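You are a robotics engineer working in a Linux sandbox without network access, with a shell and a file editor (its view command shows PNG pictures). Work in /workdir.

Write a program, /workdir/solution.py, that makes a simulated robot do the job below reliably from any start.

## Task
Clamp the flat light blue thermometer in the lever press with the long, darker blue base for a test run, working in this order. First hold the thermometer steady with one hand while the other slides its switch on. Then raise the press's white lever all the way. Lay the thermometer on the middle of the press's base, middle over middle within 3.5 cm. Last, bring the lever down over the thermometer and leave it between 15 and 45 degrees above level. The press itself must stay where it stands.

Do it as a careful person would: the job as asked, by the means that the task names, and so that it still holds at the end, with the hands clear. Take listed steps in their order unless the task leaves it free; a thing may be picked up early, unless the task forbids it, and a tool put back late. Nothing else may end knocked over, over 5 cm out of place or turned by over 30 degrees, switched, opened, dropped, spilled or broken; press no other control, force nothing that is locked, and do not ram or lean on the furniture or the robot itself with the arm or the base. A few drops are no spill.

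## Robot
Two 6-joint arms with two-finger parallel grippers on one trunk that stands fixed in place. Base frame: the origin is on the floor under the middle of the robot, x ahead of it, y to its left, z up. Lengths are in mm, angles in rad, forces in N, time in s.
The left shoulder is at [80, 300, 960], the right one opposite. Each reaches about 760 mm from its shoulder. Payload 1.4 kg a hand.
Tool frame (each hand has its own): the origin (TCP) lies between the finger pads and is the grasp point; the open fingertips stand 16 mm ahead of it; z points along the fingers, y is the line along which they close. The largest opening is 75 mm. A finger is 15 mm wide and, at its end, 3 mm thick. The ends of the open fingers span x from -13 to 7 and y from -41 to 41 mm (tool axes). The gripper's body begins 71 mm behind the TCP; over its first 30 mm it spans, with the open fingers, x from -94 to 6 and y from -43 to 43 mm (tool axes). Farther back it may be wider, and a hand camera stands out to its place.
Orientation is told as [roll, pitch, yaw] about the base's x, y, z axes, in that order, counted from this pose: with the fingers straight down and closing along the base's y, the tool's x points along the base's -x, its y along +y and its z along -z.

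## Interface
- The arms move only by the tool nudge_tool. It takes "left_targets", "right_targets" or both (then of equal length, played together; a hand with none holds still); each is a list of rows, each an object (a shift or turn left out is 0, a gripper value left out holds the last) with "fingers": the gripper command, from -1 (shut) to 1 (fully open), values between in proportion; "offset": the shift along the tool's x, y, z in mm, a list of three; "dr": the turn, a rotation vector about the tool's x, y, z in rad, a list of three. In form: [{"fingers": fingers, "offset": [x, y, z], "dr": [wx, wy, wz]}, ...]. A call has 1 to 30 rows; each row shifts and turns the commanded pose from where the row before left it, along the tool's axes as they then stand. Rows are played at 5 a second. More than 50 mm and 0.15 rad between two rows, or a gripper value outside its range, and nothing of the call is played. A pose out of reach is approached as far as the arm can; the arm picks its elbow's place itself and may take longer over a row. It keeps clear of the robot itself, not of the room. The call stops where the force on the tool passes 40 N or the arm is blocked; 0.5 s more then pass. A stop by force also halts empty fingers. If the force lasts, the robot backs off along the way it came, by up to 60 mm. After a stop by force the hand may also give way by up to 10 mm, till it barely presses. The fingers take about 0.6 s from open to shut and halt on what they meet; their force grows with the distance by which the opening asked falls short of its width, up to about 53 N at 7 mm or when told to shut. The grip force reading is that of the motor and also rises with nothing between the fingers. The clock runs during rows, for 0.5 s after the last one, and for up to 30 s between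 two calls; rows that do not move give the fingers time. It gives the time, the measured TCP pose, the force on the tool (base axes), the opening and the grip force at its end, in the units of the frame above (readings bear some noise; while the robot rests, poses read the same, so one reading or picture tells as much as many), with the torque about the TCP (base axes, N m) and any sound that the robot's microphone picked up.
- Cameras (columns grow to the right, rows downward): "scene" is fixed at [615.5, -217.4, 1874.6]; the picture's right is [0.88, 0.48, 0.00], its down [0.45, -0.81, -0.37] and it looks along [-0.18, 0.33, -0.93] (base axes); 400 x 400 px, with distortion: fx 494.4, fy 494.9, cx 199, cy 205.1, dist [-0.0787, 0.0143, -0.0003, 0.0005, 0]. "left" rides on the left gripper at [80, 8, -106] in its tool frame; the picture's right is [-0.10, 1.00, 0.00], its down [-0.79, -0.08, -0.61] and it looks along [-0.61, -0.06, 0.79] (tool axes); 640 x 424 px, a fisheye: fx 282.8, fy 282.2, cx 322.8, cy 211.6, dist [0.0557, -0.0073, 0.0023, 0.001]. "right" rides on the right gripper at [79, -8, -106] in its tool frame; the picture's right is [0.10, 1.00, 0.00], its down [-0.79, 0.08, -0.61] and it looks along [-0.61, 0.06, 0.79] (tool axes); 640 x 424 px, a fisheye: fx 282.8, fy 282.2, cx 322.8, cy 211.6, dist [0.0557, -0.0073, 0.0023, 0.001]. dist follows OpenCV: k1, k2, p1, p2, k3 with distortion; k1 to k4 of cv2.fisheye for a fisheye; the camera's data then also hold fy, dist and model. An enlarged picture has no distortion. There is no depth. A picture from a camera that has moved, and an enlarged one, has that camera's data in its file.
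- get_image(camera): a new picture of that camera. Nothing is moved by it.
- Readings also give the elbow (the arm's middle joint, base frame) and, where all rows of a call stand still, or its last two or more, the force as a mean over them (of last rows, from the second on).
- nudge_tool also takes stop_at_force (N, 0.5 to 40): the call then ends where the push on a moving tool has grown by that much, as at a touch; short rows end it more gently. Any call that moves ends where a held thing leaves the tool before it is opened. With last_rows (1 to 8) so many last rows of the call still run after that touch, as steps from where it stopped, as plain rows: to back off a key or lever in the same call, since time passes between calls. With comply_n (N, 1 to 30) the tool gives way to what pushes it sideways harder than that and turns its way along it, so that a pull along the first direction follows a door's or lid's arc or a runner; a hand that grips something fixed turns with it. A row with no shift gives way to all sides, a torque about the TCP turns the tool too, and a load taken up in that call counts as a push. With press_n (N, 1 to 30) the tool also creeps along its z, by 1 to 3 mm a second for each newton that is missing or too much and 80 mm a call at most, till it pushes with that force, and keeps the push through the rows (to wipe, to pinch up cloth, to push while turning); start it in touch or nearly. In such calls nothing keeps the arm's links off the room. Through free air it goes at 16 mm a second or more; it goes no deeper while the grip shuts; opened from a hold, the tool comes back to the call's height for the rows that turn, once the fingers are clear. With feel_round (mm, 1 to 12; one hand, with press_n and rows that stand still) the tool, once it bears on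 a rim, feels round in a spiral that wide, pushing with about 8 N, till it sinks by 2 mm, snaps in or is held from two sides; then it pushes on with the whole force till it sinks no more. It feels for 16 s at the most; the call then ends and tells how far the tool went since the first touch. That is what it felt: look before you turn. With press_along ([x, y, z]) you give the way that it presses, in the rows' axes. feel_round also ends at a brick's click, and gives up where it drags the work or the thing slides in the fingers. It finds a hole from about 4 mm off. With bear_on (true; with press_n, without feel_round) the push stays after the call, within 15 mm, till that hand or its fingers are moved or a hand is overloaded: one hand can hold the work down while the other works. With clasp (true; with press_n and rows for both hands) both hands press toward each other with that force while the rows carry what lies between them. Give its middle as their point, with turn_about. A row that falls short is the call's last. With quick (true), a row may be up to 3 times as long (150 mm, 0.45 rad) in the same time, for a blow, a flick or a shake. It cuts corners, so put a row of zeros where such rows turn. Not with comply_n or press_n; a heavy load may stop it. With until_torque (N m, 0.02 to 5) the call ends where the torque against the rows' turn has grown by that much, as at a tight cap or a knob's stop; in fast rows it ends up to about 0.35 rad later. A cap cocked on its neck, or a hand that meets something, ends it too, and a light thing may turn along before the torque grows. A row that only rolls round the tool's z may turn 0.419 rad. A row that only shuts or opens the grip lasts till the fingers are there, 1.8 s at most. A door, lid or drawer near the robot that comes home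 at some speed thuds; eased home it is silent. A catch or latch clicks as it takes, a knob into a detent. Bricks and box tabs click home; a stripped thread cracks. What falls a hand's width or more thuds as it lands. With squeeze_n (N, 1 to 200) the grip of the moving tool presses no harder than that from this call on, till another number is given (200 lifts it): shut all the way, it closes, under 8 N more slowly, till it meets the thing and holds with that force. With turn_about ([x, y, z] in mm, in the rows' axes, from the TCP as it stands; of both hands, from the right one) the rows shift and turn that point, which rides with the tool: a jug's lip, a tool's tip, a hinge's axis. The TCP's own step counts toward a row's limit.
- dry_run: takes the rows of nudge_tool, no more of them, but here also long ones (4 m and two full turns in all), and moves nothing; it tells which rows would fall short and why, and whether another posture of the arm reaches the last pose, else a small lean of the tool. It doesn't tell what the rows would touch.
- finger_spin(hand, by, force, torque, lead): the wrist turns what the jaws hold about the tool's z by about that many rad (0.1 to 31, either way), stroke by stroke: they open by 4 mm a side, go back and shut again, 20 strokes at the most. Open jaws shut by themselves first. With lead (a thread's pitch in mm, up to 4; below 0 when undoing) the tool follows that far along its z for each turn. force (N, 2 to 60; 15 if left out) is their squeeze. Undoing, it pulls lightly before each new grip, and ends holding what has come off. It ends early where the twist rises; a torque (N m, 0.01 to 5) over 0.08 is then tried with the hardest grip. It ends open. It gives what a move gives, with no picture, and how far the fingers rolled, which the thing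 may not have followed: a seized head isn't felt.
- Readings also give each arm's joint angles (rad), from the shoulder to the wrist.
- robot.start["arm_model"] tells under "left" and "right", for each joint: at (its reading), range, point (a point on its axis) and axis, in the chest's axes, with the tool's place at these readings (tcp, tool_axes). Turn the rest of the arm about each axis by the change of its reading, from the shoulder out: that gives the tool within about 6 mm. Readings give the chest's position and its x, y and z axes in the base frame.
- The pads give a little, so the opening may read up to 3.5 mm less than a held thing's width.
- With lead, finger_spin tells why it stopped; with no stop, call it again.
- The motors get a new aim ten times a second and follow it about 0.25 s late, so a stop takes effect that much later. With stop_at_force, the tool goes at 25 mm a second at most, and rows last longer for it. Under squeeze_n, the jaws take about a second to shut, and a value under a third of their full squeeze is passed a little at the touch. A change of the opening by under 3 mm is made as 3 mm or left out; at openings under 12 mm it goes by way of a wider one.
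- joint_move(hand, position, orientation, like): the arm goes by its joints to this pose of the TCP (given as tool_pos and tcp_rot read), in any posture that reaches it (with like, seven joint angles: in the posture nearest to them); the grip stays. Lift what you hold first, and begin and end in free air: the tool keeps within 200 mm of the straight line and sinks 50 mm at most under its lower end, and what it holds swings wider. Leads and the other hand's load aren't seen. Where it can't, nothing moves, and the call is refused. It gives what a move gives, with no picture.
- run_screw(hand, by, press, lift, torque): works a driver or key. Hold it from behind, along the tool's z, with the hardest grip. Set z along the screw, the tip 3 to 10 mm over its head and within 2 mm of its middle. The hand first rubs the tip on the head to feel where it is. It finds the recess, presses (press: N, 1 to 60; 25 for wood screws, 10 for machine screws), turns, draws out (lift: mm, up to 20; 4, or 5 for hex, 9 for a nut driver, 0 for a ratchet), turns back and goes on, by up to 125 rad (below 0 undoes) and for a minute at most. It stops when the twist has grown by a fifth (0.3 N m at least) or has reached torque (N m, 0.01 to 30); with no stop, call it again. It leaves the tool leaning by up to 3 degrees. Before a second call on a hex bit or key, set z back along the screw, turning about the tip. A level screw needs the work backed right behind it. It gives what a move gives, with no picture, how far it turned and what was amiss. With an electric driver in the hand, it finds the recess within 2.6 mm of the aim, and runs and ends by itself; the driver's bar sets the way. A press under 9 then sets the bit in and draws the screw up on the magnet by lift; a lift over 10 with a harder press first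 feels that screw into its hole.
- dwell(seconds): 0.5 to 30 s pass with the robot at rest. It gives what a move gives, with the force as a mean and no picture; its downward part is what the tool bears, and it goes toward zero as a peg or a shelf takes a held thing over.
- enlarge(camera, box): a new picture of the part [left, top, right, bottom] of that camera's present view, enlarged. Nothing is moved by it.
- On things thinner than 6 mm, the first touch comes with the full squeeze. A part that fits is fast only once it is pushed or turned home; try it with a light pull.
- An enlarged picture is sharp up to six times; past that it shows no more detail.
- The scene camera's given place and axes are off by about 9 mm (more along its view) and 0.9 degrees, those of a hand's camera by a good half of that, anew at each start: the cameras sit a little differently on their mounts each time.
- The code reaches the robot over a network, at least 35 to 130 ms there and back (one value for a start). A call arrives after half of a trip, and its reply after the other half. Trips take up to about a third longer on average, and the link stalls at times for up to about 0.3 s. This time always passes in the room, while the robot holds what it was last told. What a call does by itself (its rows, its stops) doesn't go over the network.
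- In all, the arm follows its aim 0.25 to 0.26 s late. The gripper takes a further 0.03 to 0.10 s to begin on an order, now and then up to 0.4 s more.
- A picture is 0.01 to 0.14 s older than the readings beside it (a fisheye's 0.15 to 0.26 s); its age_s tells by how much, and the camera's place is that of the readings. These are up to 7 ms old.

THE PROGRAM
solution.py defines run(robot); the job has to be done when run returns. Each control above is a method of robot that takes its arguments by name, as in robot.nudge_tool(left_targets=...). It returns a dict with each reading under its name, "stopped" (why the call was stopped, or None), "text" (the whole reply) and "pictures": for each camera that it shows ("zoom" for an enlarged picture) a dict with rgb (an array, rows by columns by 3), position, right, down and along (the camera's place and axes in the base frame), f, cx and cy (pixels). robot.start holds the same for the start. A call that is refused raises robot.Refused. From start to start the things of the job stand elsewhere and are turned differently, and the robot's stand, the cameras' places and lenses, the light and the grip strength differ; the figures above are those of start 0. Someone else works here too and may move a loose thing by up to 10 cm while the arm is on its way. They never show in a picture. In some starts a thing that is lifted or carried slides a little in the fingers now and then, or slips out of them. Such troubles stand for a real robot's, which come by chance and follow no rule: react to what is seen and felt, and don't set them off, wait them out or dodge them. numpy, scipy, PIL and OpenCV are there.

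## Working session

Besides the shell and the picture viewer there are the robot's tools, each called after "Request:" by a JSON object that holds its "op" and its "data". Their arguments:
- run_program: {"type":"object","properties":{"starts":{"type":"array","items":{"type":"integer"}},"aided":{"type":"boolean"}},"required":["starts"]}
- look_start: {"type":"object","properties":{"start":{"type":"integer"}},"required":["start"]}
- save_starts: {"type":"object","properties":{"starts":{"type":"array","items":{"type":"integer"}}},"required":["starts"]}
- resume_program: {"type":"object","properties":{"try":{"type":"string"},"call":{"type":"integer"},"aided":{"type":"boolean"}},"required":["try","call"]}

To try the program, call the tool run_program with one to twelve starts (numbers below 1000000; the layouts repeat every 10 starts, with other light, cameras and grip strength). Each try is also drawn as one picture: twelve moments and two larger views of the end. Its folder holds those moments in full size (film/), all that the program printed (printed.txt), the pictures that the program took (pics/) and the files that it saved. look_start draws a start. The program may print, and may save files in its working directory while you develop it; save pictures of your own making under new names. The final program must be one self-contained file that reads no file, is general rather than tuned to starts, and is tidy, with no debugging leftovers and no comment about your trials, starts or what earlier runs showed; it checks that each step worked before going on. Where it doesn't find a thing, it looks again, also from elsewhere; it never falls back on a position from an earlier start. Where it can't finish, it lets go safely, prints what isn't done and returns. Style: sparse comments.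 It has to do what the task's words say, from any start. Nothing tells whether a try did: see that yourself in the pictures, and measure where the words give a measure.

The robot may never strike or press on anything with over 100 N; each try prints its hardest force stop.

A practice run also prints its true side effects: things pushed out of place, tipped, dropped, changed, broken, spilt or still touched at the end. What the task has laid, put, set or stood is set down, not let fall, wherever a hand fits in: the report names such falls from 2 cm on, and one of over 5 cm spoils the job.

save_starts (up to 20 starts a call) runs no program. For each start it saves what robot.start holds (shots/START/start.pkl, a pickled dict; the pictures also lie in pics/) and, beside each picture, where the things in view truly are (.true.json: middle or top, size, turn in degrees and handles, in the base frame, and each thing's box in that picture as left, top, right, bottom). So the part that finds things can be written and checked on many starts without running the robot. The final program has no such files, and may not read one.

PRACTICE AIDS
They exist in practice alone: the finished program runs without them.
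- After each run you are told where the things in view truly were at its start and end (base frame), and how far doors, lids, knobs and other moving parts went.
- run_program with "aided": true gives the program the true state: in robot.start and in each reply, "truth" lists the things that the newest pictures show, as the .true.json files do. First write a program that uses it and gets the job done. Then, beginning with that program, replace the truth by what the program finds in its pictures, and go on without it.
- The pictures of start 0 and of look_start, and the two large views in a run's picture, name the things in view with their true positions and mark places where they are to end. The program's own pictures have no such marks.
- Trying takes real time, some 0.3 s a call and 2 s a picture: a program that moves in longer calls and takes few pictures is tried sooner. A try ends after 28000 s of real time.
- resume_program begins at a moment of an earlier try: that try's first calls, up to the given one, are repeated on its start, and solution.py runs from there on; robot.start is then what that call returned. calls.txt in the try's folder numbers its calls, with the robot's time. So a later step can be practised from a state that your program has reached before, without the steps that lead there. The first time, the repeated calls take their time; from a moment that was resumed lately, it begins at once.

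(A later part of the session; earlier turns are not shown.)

```bash
cd /workdir && cat src/g_job.py
```

```text
# ---------------------------------------------------------------- the job

class Job(Body):
    SIZE = {'press': 150, 'thermometer': 75}

    def __init__(self, robot):
        super().__init__(robot)
        self.effort = self.last_view = None
        self.slid = False

    # Finding things

    def middle(self, kind):
        return place(self.world.thing(kind) @ shift(z=11 if kind == 'thermometer' else 25 + 40 * self.world.joint(kind)))

    def look(self, side, kind, radius=None, swing=rad(20)):
        w, loose = self.world, kind == 'thermometer' or radius is not None
        view = self.view(side, self.middle(kind), self.SIZE[kind])
        needed = 0.52 if kind == 'press' else 0.66 if side == 'scene' else 0.55
        seen = w.see(view, kind, radius or (130 if loose else 15), swing if loose else rad(4), needed)
        if seen and kind == 'thermometer':
            self.last_view = view
        return seen and (kind == 'thermometer' or not loose or w.see_lever(view))

    def inspect(self, side, kind, radius=None, swing=rad(20)):
        """Look at a thing with a hand's camera, from up to three places."""
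        towards, lean, spin = grid(rad(np.arange(0, 360, 20)), rad([30, 45, 60]), rad([-90, -45, 0, 45, 90]))
        T = pose(p=self.middle(kind)) @ leaning(towards, lean, spin) @ shift(z=-130)
        q, ok = self.arms[side].solve(T)
        ok &= (self.room(side, q, 75, other=self.balls(OTHER[side])) > 25) & (q[:, 2] > 0.4)
        cost = norm(q - self.q(side)) - 0.01 * (T @ shift(80, 0, -106))[:, 2, 3]
        seen = False
        for _ in range(3):
            if ok.any() and not seen:
                i = np.where(ok, cost, np.inf).argmin()
                self.travel(side, T[i])
                seen = self.look(side, kind, radius, swing)
                ok &= norm(q - q[i]) > 0.9
        self.park(side)
        return seen

    def places(self, kind):
        """The likeliest places of a thing in a new whole scene picture, then in the first one."""
        w = self.world
        for fresh in (True, False):
            w.x[THING[kind]] = [550, 0, 0, w.x[LEVER]] if kind == 'press' else [550, 0, 0, 0, 0, 0]
            view = self.view('scene') if fresh else View(self.robot.start['pictures']['scene'])
            yield from [guess[THING[kind]] for guess in w.search(view, kind, w.x, 400, rad(np.arange(0, 360, 4)))]

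    def locate(self, kind):
        """Find a thing from above or, failing that, with the hands' cameras."""
        w, swing = self.world, np.pi if kind == 'thermometer' else rad(20)
        for side in SIDES:
            self.park(side)
        tried = [w.x[THING[kind]]] if w.x[THING[kind]].any() else []
        if tried and self.look('scene', kind, 30, swing):
            return
        for guess in self.places(kind):
            tried.append(guess)
            w.loosen(kind, guess)
            if self.look('scene', kind, 30, swing):
                return
        for guess in tried[:3]:
            w.loosen(kind, guess)
            for side in SIDES[::1 if guess[1] > 0 else -1]:
                if self.inspect(side, kind, 170, np.pi):
                    return
        w.loosen(kind, tried[0])
        raise Failed(f'the {kind} was not found')

    def survey(self):
        w, pictures = self.world, self.robot.start['pictures']
        for side in SIDES:
            w.see_fingers(View(pictures[side], side, self.arms[side], self.reading(side)), self.gap(side))
            raised = shift(10, 0, 150) @ pose(p=place(self.tool(side))) @ leaning(0, rad(25))
            self.rest[side] = self.arms[side].solve(raised)[0]
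        self.send({side: [self.arms[side].solve(shift(z=70) @ self.tool(side))[0], self.rest[side]] for side in SIDES})
        for kind in THING:
            self.locate(kind)
        self.bare = w.bare_counter(self.view('scene'))
        for side in SIDES:
            self.inspect(side, 'press', 35, rad(8))
        self.locate('thermometer')
        corners = np.vstack([carry(w.thing('press'), vec(*grid([-100, 100], [-40, 40]), 0)),
                             carry(w.thing('thermometer'), vec(*grid([-55, 55], [-22, 22]), 0))])
        self.front, self.back = corners[:, 0].min(), corners[:, 0].max() + 15
        say('SURVEY', truth())

    def park(self, side):
        if norm(self.q(side) - self.rest[side]) > 0.15:
            self.travel(side, self.arms[side].tool(self.rest[side]), self.gap(side))
        self.restate(side)

    def let_go(self, side, gap=None, back=0, up=0):
        """Ease off, open and withdraw."""
        if np.abs(self.led(side) - self.q(side)).max() > rad(2):
            self.send({side: [self.q(side)]}, 0.6)
        self.restate(side)
        if gap:
            self.fingers(side, gap)
        self.line(side, shift(z=up) @ self.tool(side) @ shift(z=-back))

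    # The thermometer

    def straddle(self, side, G, gap):
        """Bring the open fingers around the thermometer, looking for it at each stage of the way."""
        w, arm = self.world, self.arms[side]

        def target():
            if np.isinf(reach(self, side, w.thing('thermometer')[None], (G[None], np.zeros(1)), gap, -3)[1]):
                raise Failed('the thermometer no longer lies as planned')
            return w.thing('thermometer') @ G

        def in_place(T, within):
            seen = self.look(side, 'thermometer')
            miss = inv(T) @ w.thing('thermometer') @ G
            return seen, norm(place(miss)) < within and norm(rotvec(miss)) < rad(within)

        far = shift(z=HOVER) @ target() @ shift(z=-45)
        q, ok = arm.solve(far)
        known = ok and self.room(side, q, gap, other=self.balls(OTHER[side])) > 5
        if known:
            self.travel(side, far, gap)
            known = self.look(side, 'thermometer')
        for _ in range(4):
            T = target()
            self.travel(side, shift(z=HOVER) @ T, gap)
            seen, still = in_place(T, 9)
            if not (seen or known):
                break
            if still:
                T = target()
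                self.line(side, shift(z=HOVER / 2) @ T)
                self.line(side, T)
                self.settle(side, T)
                if in_place(T, 5)[1]:
                    say('  straddle', side, place(inv(w.thing('thermometer')) @ self.tool(side)) - place(G), rel(self, side, G))
                    return
                self.let_go(side, up=HOVER)
            known = False
        raise Failed('the thermometer was not where the fingers went')

    def grasp(self, side, G):
        self.park(OTHER[side])
        self.straddle(side, G, BODY_GAP)
        self.fingers(side, 0, 30)
        say('  grasp', self.gap(side), truth())
        if not 38 < self.gap(side) < 47:
            raise Failed('the grip missed the thermometer')

    def move_thermometer(self, side, G, goal):
        w = self.world
        say('LEG', side, show(G), place(goal), deg(heading(goal)))
        goal = inv(w.thing('press')) @ goal
        try:
            self.grasp(side, G)
            start, floor = w.thing('thermometer'), self.tool(side)
            way = carry_way(self, side, G, start, w.thing('press') @ goal)
            if way is None:
                raise Failed('no free way for the thermometer')
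            if not self.follow(side, way, 0.5):
                self.line(side, shift(z=floor[2, 3] - self.tool(side)[2, 3]) @ self.tool(side))
                raise Failed('the hand was held up with the thermometer')
            w.put(self.tool(side) @ inv(G), True)
            if self.gap(side) > 36 and self.look(side, 'thermometer', 30):
                T, tool = w.thing('thermometer'), self.tool(side)
                G = pose((turn(z=-heading(T)) @ tool)[:3, :3], place(inv(T) @ tool))
            say('  hover', self.gap(side), show(G), truth())
            if self.gap(side) < 36:
                raise Failed('the thermometer slipped out of the fingers')
            if goal[2, 3] > 5:
                self.look(side, 'press')
            T = w.thing('press') @ goal @ G
            self.settle(side, shift(z=9) @ T)
            self.line(side, shift(z=-2) @ T, 0.15)
            w.put(w.thing('press') @ goal, True)
        finally:
            self.let_go(side, BODY_GAP, up=HOVER)
        if not self.look(side, 'thermometer'):
            self.locate('thermometer')
        say('  down', place(inv(w.thing('press') @ goal) @ w.thing('thermometer')), truth())

    def slide_switch(self, holder, H, P):
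        """One hand holds the far end; the other pinches the switch toward the body's side."""
        w, side = self.world, OTHER[holder]
        say('SWITCH', holder, show(H), show(P))
        try:
            self.grasp(holder, H)
            try:
                self.straddle(side, P, PINCH_GAP)
                self.fingers(side, 0, 3)
                say('  touch', self.gap(side), truth())
                along = pose(p=-0.4 * SWITCH_WAY * w.thing('thermometer')[:3, 1]) @ self.tool(side)
                for force in (24, 36, 50):
                    self.send({side: [self.arms[side].solve(along)[0]]}, gaps={side: 0}, rest=9, squeeze_n=force)
                    say('  pinch', force, self.gap(side), truth(self, side))
                    if self.gap(side) < 29.5:
                        break
                self.slid = self.gap(side) < 33
            finally:
                self.let_go(side, PINCH_GAP, up=HOVER)
            self.park(side)
        finally:
            self.let_go(holder, BODY_GAP, up=HOVER)
        self.locate('thermometer')
        say('  display', w.display_contrast(self.last_view), truth())

    def is_on(self):
        if self.slid and self.world.display_contrast(self.last_view) > 0.25:
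            self.world.switch = SWITCH_WAY
        return self.world.switch > 0

    def switch_on(self):
        leg, grips = plan_switch(self)
        if leg:
            self.move_thermometer(*leg)
        else:
            self.slide_switch(*grips)

    def is_laid(self, within=26):
        T = inv(self.world.thing('press')) @ self.world.thing('thermometer')
        return norm(place(T @ shift(z=11))[:2]) < within and abs(T[2, 3] - BASE_TOP - 2) < 9 and T[2, 2] > np.cos(rad(14))

    def lay(self):
        self.move_thermometer(*plan_leg(self, *beds(self)))

    # The lever

    def approach(self, side, local, gap, free_standing=False):
        """Bring the hand to a pose on the press, looking as it comes nearer."""
        w, arm, seen = self.world, self.arms[side], False
        for back in (65, 30):
            T = w.thing('press') @ local @ shift(z=-back)
            q, ok = arm.solve(T)
            if back == 30 or ok and self.room(side, q, gap, other=self.balls(OTHER[side])) > 0:
                self.travel(side, T, gap)
                seen |= self.look(side, 'press')
        say('  approach', side, seen)
        if free_standing and not seen:
            raise Failed('the holding hand did not see the press')
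        T = w.thing('press') @ local
        if not (self.line(side, T) and self.settle(side, T)):
            say('  miss', place(inv(w.thing('press')) @ self.tool(side)) - place(local), deg(self.led(side) - self.q(side)))
            raise Failed(f'the {side} hand did not get to the press')

    def push(self, side, q, force, at):
        return q + (1 + FLEX) * self.arms[side].wind_up(q, force, at)

    def tip(self, side):
        T = self.tool(side)
        return carry(T, fingertip(T)[None])[0]

    def hold_down(self, side, H, weight):
        """Rest the shut fingers on the base and bear on it."""
        self.approach(side, shift(z=3) @ H, 0, True)
        self.line(side, shift(z=-8) @ self.tool(side), 0.2)
        touch = self.tip(side)
        bears = self.send({side: [self.push(side, self.q(side), -weight * EZ, touch)]}, 0.6)
        say('  hold', carry(inv(self.world.thing('press')), np.array([touch, self.tip(side)])).ravel(), self.state[side + '_ft_force'], truth())
        if not bears or self.tip(side)[2] < self.world.top + 6 or norm(self.tip(side) - touch) > 14:
            raise Failed('the holding hand found no footing on the base')

    def lead_lever(self, plan):
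        """Take the gripped lever round in small steps, with the force it needs and the holding hand's answer."""
        w, holder, lifter, sign = self.world, plan.holder, OTHER[plan.holder], plan.style.sign
        press, angle = w.thing('press'), w.joint('press')
        axes, arm, efforts = press[:3, :3], self.arms[lifter], np.arange(0, 29, 0.25)
        G = inv(press @ lever_frame(angle)) @ self.tool(lifter)
        held, spot = self.q(holder), self.tip(holder)
        effort, lead, stuck, extra = max((self.effort or 0) - 6, 2), rad(1.5), 0, 5
        try:
            for _ in range(120):
                ahead = angle + sign * lead
                point, force = lever_load(ahead, plan.style)
                q, now = arm.solve(press @ lever_frame(np.array([ahead, angle])) @ G)[0]
                wound = efforts[:, None] * (self.push(lifter, q, axes @ force, carry(press, point[None])[0]) - q)
                pulls = q + wound + arm.drag(q, wound) * np.clip((q - now) / rad(0.4), -1, 1)
                braces = self.push(holder, held, answer(efforts[:, None] * force, plan.weight, plan.friction) @ axes.T, spot)
                allowed = (strain(arm, now, pulls - now) < 1.05) & (efforts * norm(force) < MOST_FORCE)
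                allowed &= apart(coarse(arm, pulls, 20), coarse(self.arms[holder], braces, 0)) > -6
                near_stop = sign > 0 and angle > LEVER_UP - rad(6)
                if near_stop:
                    allowed &= efforts < (self.effort or 15) + extra
                most = efforts[np.logical_and.accumulate(allowed)].max(initial=0)
                effort = min(effort, most)
                if not self.send({holder: [braces[round(4 * effort)]], lifter: [pulls[round(4 * effort)]]}, 0.2):
                    raise Failed('the arms were stopped at the lever')
                drift = (self.tip(holder) - spot) @ axes
                p = carry(inv(press), place(self.tool(lifter))[None])[0] - drift * [sign * drift[0] > 0, 1, 0] - HINGE
                was, angle = angle, np.arctan2(p[2], -p[0]) - np.arctan2(G[2, 3], -G[0, 3])
                w.x[LEVER] = angle
                astray = carry(inv(lever_frame(angle)), (p + HINGE)[None])[0] - place(G)
                say(step(self, lifter, effort, most, angle, astray, drift, press, G))
                if norm(drift[:2]) > 8 or abs(drift[2]) > 7 or norm(astray) > 15 or self.gap(lifter) < 8:
                    raise Failed('the press or the grip gave way')
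                gain = deg(sign * (angle - was))
                stuck = stuck + 1 if gain < 0.5 else 0
                if gain > 1.5:
                    self.effort, extra = effort, 1.5
                elif stuck and effort > (self.effort or 12) and not near_stop:
                    self.effort = effort
                if sign * (plan.end - angle) < rad(1.5 if plan.end < LEVER_UP - 0.01 else -1.5):
                    return
                if stuck > (1 if near_stop else 3) and effort >= most:
                    if near_stop:
                        return
                    raise Failed('the lever did not give')
                # Whatever gives way, a soft arm follows it far: so the force grows slowly.
                notch = min(2, 12 / norm(place(arm.tool(q + wound[4]) - arm.tool(q))))
                effort = max(effort + notch * (1 if stuck else np.clip((deg(lead) - gain - 0.5) / 2, -1, 0.75)), 0)
                lead = rad(np.clip(min(gain + 1.2, deg(sign * (plan.end - angle))), 1.5, 4))
        finally:
            say(flush())
            self.send({holder: [self.push(holder, self.q(holder), -0.5 * plan.weight * EZ, spot)], lifter: [self.q(lifter)]}, 0.5)

    def withdraw(self, side, gap, up):
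        """Let go of the press and back off as far as there is room."""
        arm, backs = self.arms[side], np.arange(65, 30, -10)
        q, ok = arm.solve(shift(z=up) @ self.tool(side) @ shift(z=-backs))
        ok &= self.room(side, q, gap or 0, other=self.balls(OTHER[side])) > -5
        self.let_go(side, gap, backs[ok].max(initial=35), up)

    def stroke(self, goal):
        w = self.world
        for side in SIDES:
            self.park(side)
        plan = plan_stroke(self, w.joint('press'), goal, 20 if self.effort is None else self.effort + 6)
        lifter = OTHER[plan.holder]
        say('STROKE', deg(w.joint('press')), plan_stroke.info, 'gz', plan.grip[:3, 2], 'hz', plan.hold[:3, 2])
        try:
            self.hold_down(plan.holder, plan.hold, plan.weight)
            try:
                self.approach(lifter, lever_frame(w.joint('press')) @ plan.grip, LEVER_GAP)
                self.fingers(lifter, 0, (18 + 12 * abs(plan.grip[1, 1])) / np.cos(plan.style.slant))
                say('  grip', self.gap(lifter), truth())
                if not 9 < self.gap(lifter) < 27:
                    raise Failed('the grip missed the lever')
                self.lead_lever(plan)
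            finally:
                self.withdraw(lifter, LEVER_GAP, 0)
                w.P[THING['press'], THING['press']] += np.square([5, 5, 0.05, 0.06])
                self.look(plan.holder, 'press')
                self.park(lifter)
        finally:
            self.withdraw(plan.holder, None, 8)
        self.locate('press')
        self.look('scene', 'thermometer', 30)
        say('  END', deg(w.joint('press')), truth())

    def is_raised(self):
        return self.world.joint('press') > LEVER_UP - rad(2.5)

    def is_lowered(self):
        return rad(21) < self.world.joint('press') < rad(40)

    # The whole

    def until(self, done, attempt, tries):
        trouble, lost = 'it made no headway', False
        for left in range(tries, -1, -1):
            try:
                for kind in THING if lost else ():
                    self.locate(kind)
                lost = False
                if done():
                    self.setbacks = 0
                    return
                if left:
                    attempt()
            except (Failed, self.robot.Refused) as failure:
                trouble, lost = failure, True
                say('FAILED', failure, truth())
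                self.setbacks += 1
        raise Failed(trouble)


def run(robot):
    job = Job(robot)
    steps = [('switching the thermometer on', job.is_on, job.switch_on),
             ('raising the lever', job.is_raised, lambda: job.stroke(LEVER_UP)),
             ('laying the thermometer on the base', job.is_laid, job.lay),
             ('lowering the lever', job.is_lowered, lambda: job.stroke(rad(32)))]
    to_do = steps[:]
    try:
        job.survey()
        for _ in range(2):
            while to_do:
                job.until(*to_do[0][1:], 12)
                to_do.pop(0)
            to_do = steps[1:]
            job.locate('thermometer')
            if job.is_laid(33):
                say('FINAL', truth())
                return
        raise Failed('the thermometer has left the middle of the base')
    except (Failed, robot.Refused) as failure:
        print(f"Not done: {', '.join(name for name, _, _ in to_do)} ({failure}).")
    say('FINAL', truth())
```

```bash
cd /workdir && cat src/e_lever.py; cat dev/hook.py; cat dev/mk.sh; cat dev/sub.py; ls dev; ls runs | tail -12
```

```text
# ---------------------------------------------------------------- planning the lever

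GRIP_RADIUS, LEVER_GAP, PRESS_WEIGHT, COUNTER_FRICTION, MOST_FORCE = 171, 46, 7, 0.2, 32
EFFORTS = np.arange(4, 31, 2.0)
# slant: how far the force on the lever may be turned from its arc toward the vertical; spots: where the base is held
Style = namedtuple('Style', 'sign slant spots')
STYLES = [Style(1, 0, [-82, -70, -56, -40]), Style(1, rad(25), [-70, -56, -40, -24]), Style(1, rad(40), [-70, -56]),
          Style(-1, rad(33), [-74, -58]), Style(-1, rad(22), [-58, -50]), Style(-1, rad(10), [31, 38])]
Stroke = namedtuple('Stroke', 'holder hold weight friction grip style end')


def strain(arm, q, lead):
    """Above 1, leading the joints by this much is more than the arm allows."""
    T, pts, axes = arm.chain(q)
    swing = (lead[..., None] * axes).sum(-2)
    way = (lead[..., None] * np.cross(axes, place(T)[..., None, :] - pts)).sum(-2)
    within = (arm.room(q + lead) > 0.03) & ((q + lead)[..., 2] > 0.25)
    return np.where(within, np.maximum(norm(way) / 185, norm(swing) / rad(36)), 9)


def lever_load(angle, style):
    """Grip point, and the force there for each newton along the arc."""
    L = lever_frame(angle)
    slant = np.clip(np.minimum(angle, 1.6 * (LEVER_UP - angle)) if style.sign > 0 else angle, 0, style.slant)
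    return place(L @ shift(-GRIP_RADIUS)), style.sign * (L[..., :3, 2] - np.tan(slant)[..., None] * L[..., :3, 0])


def answer(force, weight, friction):
    """The holding hand's force: down, and against the lever's level force as far as its friction allows."""
    return vec(-np.clip(0.8 * force[..., 0], -friction * weight, friction * weight), 0, -weight)


def stands(point, force, spot, brace):
    """Whether the press neither tips nor slides under the two hands' forces."""
    total = force + brace - PRESS_WEIGHT * EZ
    moment = np.cross(point, force) + np.cross(spot, brace)
    load = -total[..., 2]
    push = np.hypot(total[..., 0], moment[..., 2] / 100)
    return (np.abs(moment[..., 0]) < 30 * load) & (np.abs(moment[..., 1]) < 88 * load) & (push < COUNTER_FRICTION * load)


def fingertip(T):
    """The lowest point of the shut fingers, in the tool frame."""
    slope = -T[..., 2, 0]
    return vec(-3 + 8 * np.clip(slope / 0.15, -1, 1), 3 * np.clip(-T[..., 2, 1] / 0.15, -1, 1), 16)


def holds(body, side, angles, style):
    """Ways to hold the base down: poses on the press, joint angles (at rest, bearing, bracing), weights, frictions, efforts allowed."""
    arm, press = body.arms[side], body.world.thing('press')
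    x, y, towards, lean, spin = grid(style.spots, np.arange(-21, 22, 7), rad(np.arange(0, 360, 15)),
                                     rad([10, 18, 25, 32, 38, 48, 54, 60]), rad([-115, -90, -60, -30, 0, 30, 60, 90, 115]))
    spot, R = vec(x, y, BASE_TOP), leaning(towards, lean, spin)
    T = pose(p=spot) @ R @ pose(p=-fingertip(R))
    q, ok = arm.solve(press @ T)
    keep = ok & (q[:, 2] > 0.5) & arm.solve(press @ T @ shift(z=-40))[1]
    T, q, spot, towards, lean, spin = (v[keep] for v in (T, q, spot, towards, lean, spin))
    friction = np.where(lean < rad(40), 0.55, 0.15)  # leaning further, the fingers touch with their smooth sides
    down, across = (arm.wind_up(q, f, carry(press, spot)) for f in (-EZ, -style.sign * press[:3, 0]))
    weight = np.zeros(len(q))
    for newtons in range(8, 33, 2):
        worst = np.maximum(strain(arm, q, newtons * down), strain(arm, q, newtons * (down + friction[:, None] * across)))
        weight[(worst < 0.94) & (newtons * np.hypot(1, friction) < MOST_FORCE + 1)] = newtons
    effort, free = np.zeros((len(q), len(angles))), np.zeros(len(q), bool)
    hovering = arm.solve(shift(z=2) @ press @ T)[0]
    for k in np.argsort(angles):
        point, force = lever_load(angles[k], style)
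        force = EFFORTS[:, None] * force
        able = stands(point, force, spot[:, None], answer(force, weight[:, None], friction[:, None]))
        i = np.flatnonzero(~free & able.any(1))
        free[i] = body.room(side, hovering[i], 0, body.scene(angles[k])) > 0
        effort[:, k] = (able * EFFORTS).max(1) * free
    rank = effort.sum(1) / np.maximum((effort > 0).sum(1), 1) + 0.1 * weight - 0.5 * np.abs(q[:, 4]) + body.whim(len(q))
    order = np.argsort(-rank)
    order = order[effort[order].max(1) > 0]
    kinds = vec(spot[:, 0], np.round(towards / rad(30)), np.round(spin / rad(60)), friction, np.minimum((effort == 0).sum(1), 2))
    best = order[np.sort(np.unique(kinds[order], axis=0, return_index=True)[1])][:350]
    T, q, weight, friction, effort, down, across = (v[best] for v in (T, q, weight, friction, effort, down, across))
    leads = weight[:, None, None] * np.stack([down, down + friction[:, None] * across], 1)
    return T, q[:, None] + (1 + FLEX) * np.pad(leads, ((0, 0), (1, 0), (0, 0))), weight, friction, effort


def lever_grips(body, side, angles, style, needed):
    """Grips on the lever; at each angle their joint angles (at rest, pulling), effort allowed and awkwardness."""
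    arm, press = body.arms[side], body.world.thing('press')
    roll, pitch, flip = grid(rad(np.arange(-180, 180, 15)), rad(np.arange(-60, 91, 15)), [0, np.pi])
    G = shift(-GRIP_RADIUS) @ turn(x=roll) @ turn(y=-pitch) @ pose(DOWN) @ turn(z=flip) @ shift(5, 0, -1)
    T = press @ lever_frame(angles) @ G[:, None]
    q, ok = arm.solve(T)
    back, back_ok = arm.solve(T @ shift(z=-35))
    ok &= back_ok & (q[..., 2] > 0.5)
    for k, angle in enumerate(angles):
        i, scene = np.flatnonzero(ok[:, k]), body.scene(angle)
        ok[i, k] = np.minimum(body.room(side, q[i, k], LEVER_GAP, scene), body.room(side, back[i, k], LEVER_GAP, scene)) > 1
    G, q, roll, ok = (v[ok.any(1)] for v in (G, q, roll, ok))
    point, force = lever_load(angles, style)
    lead = arm.wind_up(q, force @ press[:3, :3].T, carry(press, point))
    rate = (arm.solve(press @ lever_frame(angles + 0.01 * style.sign) @ G[:, None])[0] - q) / 0.01
    drag = arm.drag(q, 14 * lead) * np.sign(rate)
    loss = dot(drag * STIFFNESS, rate) * 1000 / GRIP_RADIUS
    effort = np.max([newtons * (strain(arm, q, newtons * lead + 2 * drag) < 1) for newtons in EFFORTS], 0)
    effort = np.minimum(effort, MOST_FORCE / norm(force))
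    twist = np.where(np.abs(np.cos(roll)) < 0.1, 1, 2.5 * np.sin(roll) ** 2)  # a grip across the corners rolls the press
    awkward = 0.12 * loss + 6 * np.maximum(np.abs(q[..., 4]) - 1, 0) + (twist + 2 * body.whim(len(G)))[:, None]
    pulling = q + drag + (1 + FLEX) * np.minimum(effort, needed)[..., None] * lead
    return G, q, pulling, (effort - 0.15 * loss) * ok, awkward


def plan_stroke(body, start, end, needed):
    """The first of up to three strokes that take the lever from start to end with the most force in hand."""
    angles = np.linspace(start, end, max(2, int(np.ceil(abs(end - start) / rad(10.5))) + 1))
    options = {}
    for holder, style in [(side, style) for side in SIDES for style in STYLES if style.sign * (end - start) > 0]:
        lifter = OTHER[holder]
        G, ql, pulling, lifted, awkward = lever_grips(body, lifter, angles, style, needed)
        g, k = np.nonzero(lifted > 0)
        if not len(g):
            continue
        lifting = arm_balls(body.arms[lifter], ql[g, k], LEVER_GAP)
        aims = [coarse(body.arms[lifter], q[g, k], 20) for q in (ql, pulling)]
        jumps = np.abs(np.diff(ql, axis=1)).max(-1) > rad(45)
        for H, qh, weight, friction, held in zip(*holds(body, holder, angles, style)):
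            space = np.full(lifted.shape, -1.0)
            # The robot also keeps the arms' aims apart, and these lie far beyond the hands.
            space[g, k] = np.min([apart(lifting, arm_balls(body.arms[holder], qh[0], 0))]
                                 + [apart(aim, coarse(body.arms[holder], q, 0)) for aim, q in zip(aims, qh[1:])], 0)
            power = np.minimum(lifted, 1.15 * held)
            value = np.minimum(power, needed) + np.minimum(power, 0.75 * needed) + 0.25 * np.minimum(held, needed + 5)
            value += 0.1 * lifted + 0.15 * np.minimum(space, 20) - awkward
            value[(space < 0) | (power <= 0)] = -np.inf
            for i in range(len(angles)):
                for j in range(i + 1, len(angles)):
                    least = np.where(jumps[:, i:j].any(1), -np.inf, value[:, i:j + 1].min(1))
                    if least.max() > options.get((i, j), (-np.inf,))[0]:
                        options[i, j] = least.max(), Stroke(holder, H, weight, friction, G[least.argmax()], style, angles[j]), (lifted[least.argmax(), i:j + 1].min(), held[i:j + 1].min()), awkward[least.argmax(), i:j + 1].max(), space[least.argmax(), i:j + 1].min()
    last = len(angles) - 1
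    cuts = [(0, last)] + [(0, i, last) for i in range(1, last)]
    cuts += [(0, i, j, last) for i in range(1, last) for j in range(i + 1, last)]

    def worth(cut):
        values = [options.get(part, (-30,))[0] for part in zip(cut, cut[1:])]
        return min(values) + 0.2 * np.mean(values) - 2 * len(values) - 100 * (cut[:2] not in options)

    cut = max(cuts, key=worth)
    if cut[:2] not in options:
        raise Failed('the lever is out of reach for two hands')
    plan_stroke.info = ' '.join(f'[{deg(angles[j]):.0f}{o[1].holder[0]} l{o[2][0]:.0f} h{o[2][1]:.0f} a{o[3]:.1f} s{o[4]:.0f} W{o[1].weight:.0f}{"+" if o[1].friction > .3 else "-"} sl{deg(o[1].style.slant):.0f}]' if o else '[none]' for i, j in zip(cut, cut[1:]) for o in [options.get((i, j))])
    return options[cut[:2]][1]


# ---- dev hooks
import pickle, time, traceback
np.set_printoptions(precision=1, suppress=True, linewidth=220)
OUT = []; LOGS = []; TRUTH = {}
def say(*a):
    if a[0] is not None: OUT.append(' '.join(str(round(float(x), 2)) if isinstance(x, (float, np.floating)) else str(x) for x in a))
class Spy:
    def __init__(s, r): s.r = r; s.start = r.start; s.Refused = r.Refused; s.note('start', {}, r.start); s.n = 0; s.t = 0
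    def note(s, k, kw, rep):
        LOGS.append((k, kw, rep))
        for t in rep.get('truth') or []: TRUTH[t['name']] = t
    def __getattr__(s, k):
        def f(**kw):
            rep = getattr(s.r, k)(**kw); s.note(k, kw, rep); s.n += 1; s.t = rep.get('t', s.t)
            if rep.get('stopped') or 'short by' in rep['text']: say('  !!', s.n, [l for l in rep['text'].split('\n') if 'short by' in l or 'stopped' in l])
            for l in rep['text'].split('\n'):
                if 'sound' in l or 'heard' in l: say('  sound', s.n, l)
            return rep
        return f
def truth(job=None, side=None):
    g = lambda n, k: TRUTH.get(n, {}).get(k)
    if not TRUTH: return ''
    t, p = 'bath thermometer', 'pill crusher'; I = lambda v: v if v is None else ' '.join(str(int(x)) for x in np.atleast_1d(v))
    return f"|T th {I(g(t,'centre'))} y{I(g(t,'yaw'))} t{g(t,'tilt')} sw{g(t+' switch','now')} pr {I(g(p,'centre'))} y{I(g(p,'yaw'))} t{g(p,'tilt')} L{g(p+' lever','now')}"
def show(G): return f'({G[0,3]:.0f},{G[1,3]:.0f},{G[2,3]:.0f} p{deg(np.arctan2(-G[0,2],-G[2,2])):.0f} r{deg(np.arcsin(G[1,2])):.0f}{"+" if G[0,0]>0 else "-"})'
def rel(job, side, G): return ''
STEPS = []
def step(job, lifter, effort, most, angle, astray, drift, press, G):
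    R = deg(rotvec(inv(lever_frame(angle)) @ inv(press) @ job.tool(lifter) @ inv(G)))
    STEPS.append([effort, most, deg(angle), astray[0], astray[1], *drift, *R, norm(np.array(job.state[lifter + '_ft_force'])), norm(np.array(job.state[OTHER[lifter] + '_ft_force']))])
    STEPS[-1] += [TRUTH.get('pill crusher', {}).get('tilt', 0), TRUTH.get('pill crusher lever', {}).get('now', 0) - deg(angle)]
    LOGS.append(('see', ('step', STEPS[-1]), {}))
def flush():
    if not STEPS: return None
    S = np.array(STEPS); STEPS.clear(); big = S[np.abs(S).argmax(0), np.arange(S.shape[1])]
    k = np.unique(np.linspace(0, len(S) - 1, 9).astype(int))
    return f"  n{len(S)} " + ' '.join(f'{a:.0f}:{e:.0f}' for e, a in S[k][:, [0, 2]]) + f' most {S[:,1].min():.0f} astray {big[3:5]} drift {big[5:8]} rot {big[8:11]} ft {big[11:13].round()} tilt {big[13]:.0f} dL {big[14]:.0f}'
_adopt = World.adopt; _fit = World.fit; _fits = []
def fit(s, *a):
    r = _fit(s, *a); _fits.append((round(float(r[0]), 2), int(r[1]))); return r
def adopt(s, view, kind, guesses, *a):
    _fits.clear(); x0 = s.x.copy(); ok = _adopt(s, view, kind, guesses, *a); d = ''
    if kind != 'fingers':
        D = inv(s.relative(view, kind, x0)) @ s.relative(view, kind, s.x)
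        d = f'moved {place(D)} {deg(rotvec(D))} at {place(s.thing(kind))} {deg(heading(s.thing(kind))):.1f} j{deg(s.x[LEVER]):.1f}'
    say('  see', sum(e[0] != 'see' for e in LOGS) - 1, view.side, kind[:5], bool(ok), max(_fits, key=lambda f: f[0] * f[1]), d); LOGS.append(('see', (view.side, kind, ok, s.relative(view, kind, s.x), s.joint(kind)), {})); return ok
World.fit = fit; World.adopt = adopt
_run = run
def run(robot):
    t0 = time.time()
    try: _run(Spy(robot))
    except BaseException: say(traceback.format_exc()); raise
    finally:
        say('real', time.time() - t0, 'cpu', time.process_time())
        open('out.txt', 'w').write('\n'.join(OUT) + '\n'); pickle.dump(LOGS, open('log.pkl', 'wb'))
cd /workdir; cat src/[a-g]_*.py dev/hook.py > solution.py; python -m py_compile solution.py
def sub(p,*pairs):
    p='/workdir/src/'+p; s=open(p).read()
    for a,b in zip(pairs[::2],pairs[1::2]):
        assert s.count(a)==1,(p,a,s.count(a)); s=s.replace(a,b)
    open(p,'w').write(s)
an1.py
cal.py
e1.py
e2.py
e3.py
e4.py
e4b.py
e5.py
e6.py
fake.py
fitdims.py
flex.py
flex2.py
flex3.py
ft.py
ft2.py
ft3.py
hook.py
lib0.py
mk.sh
mos.py
obs.pkl
off.py
off2.py
off3.py
off4.py
off5.py
ov.py
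plot.py
r1.py
r10.py
r11.py
r12.py
r13.py
r14.py
r15.py
r16.py
r17.py
r18.py
r2.py
r3.py
r4.py
r5.py
r6.py
r7.py
r8.py
r9.py
ref.py
rep.py
sag.py
sag2.py
sag3.py
st.py
sub.py
sum.py
tb.py
tv.py
vis.py
vo.py
vo2.py
vo3.py
x1.py
x2.py
x3.py
x4.py
x5.py
027_start221
027_start222
028_start230
028_start231
028_start232
028_start233
028_start234
028_start235
028_start236
028_start237
028_start238
028_start239
```

```bash
cd /workdir && for s in 231 232 238 234 236; do echo "== $s"; grep -E "^LEG|hover|down|^FINAL|END|FAILED" runs/028_start$s/out.txt | tail -9 | cut -c1-200; done
```

```text
== 231
LEG left (-38,0,18 p-30 r0-) [570.6 207.9 897.1] 3.01
  hover 43.7 (-36,0,17 p-29 r-1-) |T th 562 204 914 y-87 t1 sw13.0 pr 573 189 910 y-67 t0 L79.9
  down [3.1 1.1 0.3] |T th 571 206 905 y-87 t0 sw13.0 pr 573 189 910 y-67 t0 L79.9
  END 63.34 |T th 571 206 905 y-87 t0 sw13.0 pr 573 190 910 y-67 t0 L63.3
FAILED the right hand did not get to the press |T th 576 216 905 y-92 t0 sw13.0 pr 573 190 910 y-67 t0 L63.2
FAILED the right hand did not get to the press |T th 584 217 905 y-99 t0 sw13.0 pr 574 190 910 y-67 t0 L63.2
  END 42.98 |T th 585 217 905 y-101 t0 sw13.0 pr 573 190 910 y-68 t0 L42.9
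  END 30.18 |T th 585 217 905 y-101 t0 sw13.0 pr 573 190 910 y-68 t0 L30.1
FINAL |T th 585 217 905 y-101 t0 sw13.0 pr 573 190 910 y-68 t0 L30.1
== 232
  down [ 1.9 -1.2 -1.3] |T th 407 -4 891 y9 t0 sw13.0 pr 487 165 910 y135 t0 L79.9
LEG left (-24,0,18 p15 r0+) [491.1 162.  895.1] -144.33
FAILED the thermometer no longer lies as planned |T th 478 -47 891 y7 t0 sw13.0 pr 487 165 910 y135 t0 L79.9
LEG left (41,0,18 p30 r0+) [490.5 162.2 895.9] -124.29
  hover 43.7 (41,0,18 p30 r0+) |T th 492 144 912 y144 t3 sw13.0 pr 487 175 910 y138 t0 L79.8
  down [-0.9  1.9  1.4] |T th 498 146 905 y144 t0 sw13.0 pr 487 175 910 y138 t0 L79.8
  END 53.0 |T th 495 150 905 y143 t0 sw13.0 pr 490 178 910 y138 t0 L53.0
  END 32.82 |T th 495 150 905 y143 t0 sw13.0 pr 490 178 910 y138 t0 L32.7
FINAL |T th 495 150 905 y143 t0 sw13.0 pr 490 178 910 y138 t0 L32.7
== 238
  END 79.93 |T th 545 -191 891 y-172 t0 sw13.0 pr 614 76 910 y32 t0 L79.9
LEG right (-6,-1,21 p-15 r10-) [ 535.3 -165.   884.2] -40.0
  hover 45.8 (-7,-3,24 p-15 r8-) |T th 540 -173 892 y-130 t3 sw13.0 pr 614 76 910 y32 t0 L79.9
  down [-0.2 -1.6 -0. ] |T th 544 -171 891 y-130 t0 sw13.0 pr 614 76 910 y32 t0 L79.9
LEG left (-39,0,16 p-45 r0-) [592.9  73.4 898.4] -58.03
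  hover 43.6 (-39,0,16 p-45 r0-) |T th 600 71 913 y-148 t2 sw13.0 pr 629 94 910 y33 t0 L79.8
  down [0.2 0.1 6.5] |T th 616 69 905 y-147 t0 sw13.0 pr 629 94 910 y33 t0 L79.7
  END 34.59 |T th 616 68 905 y-148 t0 sw13.0 pr 630 93 910 y32 t0 L34.5
FINAL |T th 616 68 905 y-148 t0 sw13.0 pr 630 93 910 y32 t0 L34.5
== 234
  END 41.6 |T th 473 54 903 y99 t12 sw13.0 pr 528 52 910 y-69 t0 L41.6
  END 80.0 |T th 473 54 903 y99 t12 sw13.0 pr 529 51 910 y-69 t0 L79.9
LEG left (24,0,18 p30 r0+) [528.6  79.9 891.7] 171.97
  hover 43.6 (24,0,18 p30 r0+) |T th 521 74 917 y81 t1 sw13.0 pr 529 51 910 y-69 t0 L79.9
  down [ 5.6 -1.4  0.9] |T th 517 73 905 y82 t0 sw13.0 pr 529 51 910 y-69 t0 L79.9
  END 69.3 |T th 517 73 905 y82 t0 sw13.0 pr 529 51 910 y-69 t0 L69.3
  END 50.16 |T th 517 73 905 y82 t0 sw13.0 pr 529 51 910 y-69 t0 L50.2
  END 32.18 |T th 517 73 905 y82 t0 sw13.0 pr 529 51 910 y-69 t0 L32.2
FINAL |T th 517 73 905 y82 t0 sw13.0 pr 529 51 910 y-69 t0 L32.2
== 236
  END 39.85 |T th 451 -228 891 y-171 t0 sw13.0 pr 541 2 910 y28 t0 L39.3
  END 80.0 |T th 451 -228 891 y-171 t0 sw13.0 pr 541 3 910 y27 t0 L80.0
LEG right (9,0,16 p45 r0+) [529.6  -5.1 895.1] -92.86
FAILED the thermometer was not where the fingers went |T th 451 -228 891 y-171 t0 sw13.0 pr 541 3 910 y27 t0 L80.0
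LEG right (17,0,20 p30 r0-) [529.6  -5.2 895.2] -92.85
  hover 43.6 (19,-0,22 p29 r0-) |T th 518 -8 911 y178 t2 sw13.0 pr 541 3 910 y27 t0 L80.0
  down [ 1.6 -0.6 -0.2] |T th 521 -7 905 y176 t0 sw13.0 pr 541 3 910 y27 t0 L79.9
  END 32.47 |T th 524 -3 905 y178 t0 sw13.0 pr 541 3 910 y27 t0 L31.7
FINAL |T th 524 -3 905 y178 t0 sw13.0 pr 541 3 910 y27 t0 L31.7
```

```bash
cd /workdir && for s in 232 238; do echo "== $s"; awk '/^LEG/{n=NR} {l[NR]=$0} END{for(i=n;i<=NR;i++)print l[i]}' runs/028_start$s/out.txt | head -34 | cut -c1-190; done
```

```text
== 232
LEG left (41,0,18 p30 r0+) [490.5 162.2 895.9] -124.29
  see 227 left therm True (0.76, 107) moved [ 1.3  1.4 -1.1] [0.2 0.  0.4] at [473.6 -38.1 881.9] 98.0 j79.8
  see 227 left therm True (0.78, 110) moved [ 1.2  1.4 -1.1] [ 0.4 -0.   0.3] at [474.5 -39.3 881.8] 97.6 j79.8
  see 229 left therm True (0.83, 117) moved [-3.1  3.   0.1] [-0.1  0.2 -0.4] at [471.6 -42.2 881.8] 97.3 j79.8
  see 229 left therm True (0.76, 107) moved [-2.7  3.   0.3] [ 0.1  0.2 -0.3] at [474.2 -39.2 881.8] 97.6 j79.8
  see 235 left therm True (0.63, 84) moved [-0.7  1.2 -1.3] [ 0.1 -0.1 -0.3] at [473.4 -40.3 881.8] 97.4 j79.8
  see 235 left therm True (0.64, 85) moved [-0.5  1.2 -1.2] [ 0.1 -0.1 -0.2] at [474.1 -39.3 881.7] 97.6 j79.8
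  straddle left [-0.5 -1.   2.2] 
  grasp 43.7 |T th 479 -47 891 y6 t0 sw13.0 pr 487 165 910 y135 t0 L79.9
  see 239 left therm False (0.53, 55) moved [ 0. -0.  0.] [-0. -0.  0.] at [487.1 161.3 905.6] -124.6 j79.8
  hover 43.7 (41,0,18 p30 r0+) |T th 492 144 912 y144 t3 sw13.0 pr 487 175 910 y138 t0 L79.8
  see 240 left press False (0.51, 67) moved [ 0. -0.  0.] [-0.  0. -0.] at [479.7 173.  881.7] 135.7 j79.8
  see 248 left therm True (0.73, 102) moved [-1.   2.3  2.1] [0.2 0.9 0.1] at [492.3 162.3 897.1] -124.2 j79.8
  see 248 left therm True (0.73, 102) moved [-1.1  2.3  2.1] [0.2 0.9 0.1] at [492.4 162.3 897.1] -124.2 j79.8
  down [-0.9  1.9  1.4] |T th 498 146 905 y144 t0 sw13.0 pr 487 175 910 y138 t0 L79.8
STROKE 79.81 [51r l19 h16 a1.0 s34 W18+ sl33] [32r l28 h24 a1.2 s24 W20- sl22] gz [-0.3  0.  -1. ] hz [ 0.2 -0.6 -0.8]
  see 252 right press True (0.65, 36) moved [  4.9 -10.    2.8] [-2.   0.8  1.3] at [480.2 173.6 881.2] 135.9 j79.8
  see 254 right press False (0.69, 33) moved [ 0. -0.  0.] [0. 0. 0.] at [480.2 173.6 881.2] 135.9 j79.8
  approach right True
  hold [-57.5   4.   15.2 -58.4   4.1  16.4] [1.7, 0.9, 18.9] |T th 498 149 905 y145 t0 sw13.0 pr 488 177 910 y139 t0 L79.7
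  see 263 left press False (0.51, 35) moved [0. 0. 0.] [ 0. -0. -0.] at [480.2 173.6 881.2] 135.9 j79.8
  see 265 left press True (0.72, 45) moved [  6.3 -16.3   7. ] [0.1 0.3 3.3] at [477.4 176.  883.1] 136.0 j79.8
  approach left True
  grip 21.6 |T th 498 149 905 y145 t0 sw13.0 pr 488 177 910 y139 t0 L79.7
  n14 79:2 79:4 79:8 78:10 75:10 67:9 64:9 57:9 52:9 most 20 astray [-1.  -2.5] drift [ 1.2 -2.1  2.4] rot [-0.9 -1.4 -0.6] ft [14. 19.] tilt 0 dL 1
  see 286 right press True (0.71, 36) moved [ 2.1 -3.8 -3.9] [ 0.6 -0.3  1.2] at [480.3 181.  883.1] 137.2 j52.3
  see 291 scene press True (0.97, 152) moved [ 4.4 -5.  -0. ] [0.  0.  2.1] at [480.4 187.6 883.1] 139.3 j52.9
  see 291 scene press True (0.96, 148) moved [ 4.3 -5.  -0. ] [0. 0. 2.] at [480.2 187.  884.1] 139.1 j53.0
  see 291 scene press True (0.96, 149) moved [ 0. -0. -0.] [-0. -0.  0.] at [480.2 187.  884.1] 139.2 j53.0
  see 292 scene therm True (0.91, 114) moved [-1.3 -3.6  1.5] [ 0.4 -0.5 -1.5] at [486.8 159.3 897.9] -126.2 j53.0
  see 292 scene therm True (0.96, 120) moved [-1.5 -3.8  1.6] [-0.3  0.2 -1.3] at [486.6 159.6 897.9] -126.0 j53.0
  END 53.0 |T th 495 150 905 y143 t0 sw13.0 pr 490 178 910 y138 t0 L53.0
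STROKE 53.0 [32r l28 h22 a1.2 s39 W20- sl22] gz [-0.3  0.2 -0.9] hz [ 0.4 -0.7 -0.6]
  see 294 right press True (0.77, 113) moved [-1.8 -1.5  3.3] [ 0.2  0.  -0.5] at [480.  186.9 883.9] 139.2 j53.1
== 238
LEG left (-39,0,16 p-45 r0-) [592.9  73.4 898.4] -58.03
  see 234 left therm True (0.73, 94) moved [-0.2 -1.7  3.5] [-0.7  0.   1.1] at [ 535.  -166.9  883.7] -39.1 j80.0
  see 234 left therm True (0.76, 102) moved [ 0.3 -1.7  3.4] [-0.9 -0.1  1.1] at [ 534.  -167.3  884. ] -39.6 j80.0
  see 236 left therm True (0.78, 59) moved [5.5 5.4 0.4] [-0.2 -0.1 -0.2] at [ 541.5 -166.1  883.9] -39.8 j80.0
  see 236 left therm False (0.67, 50) moved [ 0.  0. -0.] [-0. -0.  0.] at [ 534.  -167.3  884. ] -39.6 j80.0
  see 240 left therm False (0.0, 0) moved [0. 0. 0.] [-0. -0. -0.] at [ 541.5 -166.1  883.9] -39.8 j80.0
  straddle left [ 0.9 -0.2  1.1] 
  grasp 43.6 |T th 545 -171 891 y-131 t0 sw13.0 pr 614 76 910 y32 t0 L79.9
  see 243 left therm False (0.0, 0) moved [ 0. -0.  0.] [-0. -0.  0.] at [589.9  76.5 904.3] -57.4 j80.0
  hover 43.6 (-39,0,16 p-45 r0-) |T th 600 71 913 y-148 t2 sw13.0 pr 629 94 910 y33 t0 L79.8
  see 244 left press True (0.56, 86) moved [11.3 -3.1 -8.9] [ 0.2 -0.5  1.6] at [605.4  79.9 884.8] 32.0 j80.0
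  see 252 left therm True (0.75, 50) moved [0.5 0.5 7.1] [ 0.2 -0.  -1.1] at [594.   72.5 905.2] -59.1 j80.0
  see 252 left therm True (0.75, 50) moved [0.4 0.3 7.1] [-0.2 -0.1 -1.4] at [593.8  72.4 905.3] -59.4 j80.0
  down [0.2 0.1 6.5] |T th 616 69 905 y-147 t0 sw13.0 pr 629 94 910 y33 t0 L79.7
STROKE 79.95 [32r l15 h12 a1.8 s8 W22- sl33] gz [-0.3 -1.  -0. ] hz [ 0.5  0.5 -0.7]
  see 256 right press True (0.59, 112) moved [ 1.4 15.4  3.5] [ 0.9 -0.9  2. ] at [605.6  79.8 883.6] 32.0 j80.0
  see 258 right press True (0.58, 98) moved [ 2.7  1.7 -0.1] [-0.3 -0.1 -0.1] at [605.7  79.8 883.6] 31.9 j80.0
  approach right True
  hold [-72.6  21.5  15.1 -72.4  21.2  13.9] [-2.9, -0.7, 21.6] |T th 616 69 905 y-147 t0 sw13.0 pr 629 94 910 y33 t0 L79.7
  see 264 left press False (0.44, 30) moved [0. 0. 0.] [ 0. -0.  0.] at [605.7  79.8 883.6] 31.9 j80.0
  see 266 left press True (0.72, 42) moved [21.8  0.1  8.3] [-1.1 -1.7  2.8] at [605.3  80.7 884.2] 32.1 j80.0
  approach left True
  grip 12.3 |T th 617 67 905 y-149 t0 sw13.0 pr 631 92 910 y32 t0 L79.4
  n19 80:2 79:4 79:7 76:7 67:7 59:7 51:6 44:6 33:6 most 16 astray [1.6 3.7] drift [-0.5 -1.9 -0.8] rot [-0.8  1.2 -0.5] ft [12. 23.] tilt 0 dL 2
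  !! 293 ['left hand out of reach, approached as far as the arm can: row 5 (row 5: joint 4 at its end (1 is at the shoulder); short by 12.0 mm and 0.0 rad)']
  see 294 right press True (0.54, 70) moved [11.9 -5.8 -2.4] [-0.6 -0.1 -1.3] at [616.3  83.1 884.2] 31.0 j36.2
  see 300 scene press True (0.89, 160) moved [10.5  9.  -0. ] [-0.  -0.   1.1] at [620.7  96.1 884.1] 32.1 j34.6
  see 300 scene press False (0.0, 0) moved [0. 0. 0.] [ 0.  0. -0.] at [616.3  83.1 884.2] 31.0 j36.2
  see 300 scene press True (0.9, 162) moved [ 0. -0.  0.] [-0.  0.  0.] at [620.7  96.1 884.1] 32.1 j34.6
  see 301 scene therm True (1.0, 76) moved [ 6.7 13.3 -7.1] [0.1 0.5 1.7] at [607.1  71.1 896.9] -57.7 j34.6
  see 301 scene therm False (0.0, 0) moved [-0. -0.  0.] [-0.  0. -0.] at [592.3  70.1 904. ] -59.4 j34.6
  END 34.59 |T th 616 68 905 y-148 t0 sw13.0 pr 630 93 910 y32 t0 L34.5
  see 302 scene therm True (0.96, 73) moved [ 0.2  0.3 -1.3] [-0.  -0.2 -0.1] at [607.5  71.1 895.6] -57.9 j34.6
  see 302 scene therm True (1.0, 76) moved [ 0.1  0.2 -0.6] [ 0.  -0.1 -0. ] at [607.2  71.1 896.3] -57.8 j34.6
```

```bash
cd /workdir && awk '/^LEG/{n=NR} {l[NR]=$0} END{for(i=n;i<=NR;i++)print l[i]}' runs/028_start231/out.txt | sed -n 22,62p | cut -c1-190
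```

```text
  see 267 right press True (0.8, 55) moved [-4.9  6.8 11.9] [1.2 1.7 0.3] at [577.5 191.4 883.9] -66.7 j80.0
  see 269 right press True (0.72, 44) moved [5.2 4.5 1.7] [ 0.3 -0.3 -0.7] at [577.8 191.3 883.8] -66.8 j80.0
  approach right True
  grip 11.9 |T th 571 206 905 y-87 t0 sw13.0 pr 573 189 910 y-67 t0 L79.9
  n13 79:2 79:2 79:4 79:5 78:7 77:7 72:7 68:7 62:7 most 12 astray [-5.5 -0.7] drift [ 1.8 -0.7 -0.3] rot [1.6 1.2 0.7] ft [18. 33.] tilt 0 dL 1
  see 290 left press True (0.73, 131) moved [-2.1  2.2 -3.8] [-0.1  0.4  0.1] at [579.4 193.1 883.8] -66.7 j64.1
  see 295 scene press True (0.97, 160) moved [ 0.3 -1.8  0. ] [-0.  -0.  -0.1] at [578.  192.1 883.9] -66.7 j63.4
  see 295 scene press True (0.96, 159) moved [ 0.3 -1.8  0. ] [-0.  -0.  -0.1] at [578.  192.1 883.6] -66.7 j63.4
  see 295 scene press True (0.98, 161) moved [ 0. -0.  0.] [-0.  0. -0.] at [578.  192.1 883.6] -66.7 j63.3
  see 296 scene therm True (0.93, 122) moved [ 3.2 -0.6 -2.1] [-0.7 -0.6  0.2] at [576.3 208.8 895.5] 3.0 j63.3
  see 296 scene therm True (0.9, 118) moved [ 1.8 -0.9  0.5] [-0.3 -0.3  0.2] at [575.1 208.2 897.9] 3.0 j63.3
  END 63.34 |T th 571 206 905 y-87 t0 sw13.0 pr 573 190 910 y-67 t0 L63.3
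STROKE 63.34 [32r l17 h14 a2.7 s29 W12- sl33] gz [0.9 0.3 0.4] hz [-0.6  0.6 -0.5]
  see 299 right press True (0.82, 61) moved [ -2.2  -7.4 -13.3] [-1.4 -0.8  0.5] at [577.9 191.9 883.2] -66.8 j63.3
  see 301 right press False (0.0, 0) moved [0. 0. 0.] [0. 0. 0.] at [577.9 191.9 883.2] -66.8 j63.3
  approach right True
  miss [-5.2 10.9 21.4] [-0.1  3.   2.   5.5  0.5  0.5]
FAILED the right hand did not get to the press |T th 576 216 905 y-92 t0 sw13.0 pr 573 190 910 y-67 t0 L63.2
  see 311 scene press True (0.97, 161) moved [-0.  0.  0.] [-0.  0. -0.] at [578.  192.  883.3] -66.8 j63.3
  see 311 scene press True (0.97, 161) moved [-0.  0.  0.] [-0.  0. -0.] at [578.  192.  883.3] -66.8 j63.3
  see 311 scene press True (0.96, 159) moved [0. 0. 0.] [-0.  0. -0.] at [578.  191.9 883.3] -66.8 j63.3
  see 312 scene therm True (0.89, 116) moved [ 7.2  9.9 -3.5] [-0.5 -0.3 -5.2] at [581.8 218.4 894.2] -2.1 j63.3
  see 312 scene therm False (0.0, 0) moved [0. 0. 0.] [-0. -0. -0.] at [575.1 208.1 897.7] 3.0 j63.3
STROKE 63.25 [32r l17 h14 a3.9 s29 W12- sl33] gz [0.9 0.3 0.4] hz [-0.6  0.6 -0.5]
  see 314 right press True (0.82, 55) moved [ 0.9  0.  -0.3] [-0.1  0.  -0.2] at [578.  191.9 883.3] -66.8 j63.3
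  see 316 right press False (0.0, 0) moved [-0. -0. -0.] [-0. -0. -0.] at [578.  191.9 883.3] -66.8 j63.3
  approach right True
  miss [-1.3  1.8  6.7] [ 0.1 -0.3  0.8  2.8 -0.   0.5]
FAILED the right hand did not get to the press |T th 584 217 905 y-99 t0 sw13.0 pr 574 190 910 y-67 t0 L63.2
  see 326 scene press True (0.97, 166) moved [-0.4  0.8  0. ] [-0.   0.  -0.4] at [578.6 192.6 883.3] -67.2 j63.2
  see 326 scene press True (0.92, 158) moved [-0.4  0.8  0. ] [-0.   0.  -0.3] at [578.6 192.6 883.3] -67.1 j63.2
  see 326 scene press True (0.98, 167) moved [ 0.  0. -0.] [-0.  0. -0.] at [578.6 192.6 883.3] -67.2 j63.2
  see 327 scene therm True (0.9, 118) moved [ 8.6  2.  -0.5] [ 0.4 -0.1 -6.8] at [590.5 220.1 893.7] -9.0 j63.2
  see 327 scene therm False (0.0, 0) moved [-0.  0.  0.] [ 0. -0.  0.] at [581.8 218.4 894.2] -2.1 j63.2
STROKE 63.17 [42r l18 h14 a2.2 s7 W12- sl33] [32r l23 h30 a1.4 s46 W12- sl33] gz [0.7 0.4 0.6] hz [ 0.   0.9 -0.5]
  see 329 right press True (0.8, 98) moved [-0.  -3.7  7.3] [ 0.6  0.6 -0.7] at [578.4 192.6 883.5] -67.1 j63.2
  see 331 right press True (0.69, 82) moved [6.4 1.7 1.6] [-0.4 -0.2 -0.2] at [579.2 192.7 883.3] -67.1 j63.2
  approach right True
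  hold [-75.6 -17.7  24.7 -76.  -20.5  16.9] [0.7, 0.5, 11.0] |T th 586 217 905 y-100 t0 sw13.0 pr 574 190 910 y-67 t0 L63.1
  see 342 left press True (0.73, 60) moved [ 2.9 -3.6  4.3] [ 0.1 -0.4 -0.5] at [578.8 192.8 882.7] -67.1 j63.2
  see 344 left press True (0.77, 60) moved [-0.7  1.5  0.7] [ 0.1 -0.   0.1] at [579.  192.9 882.7] -67.1 j63.2
```

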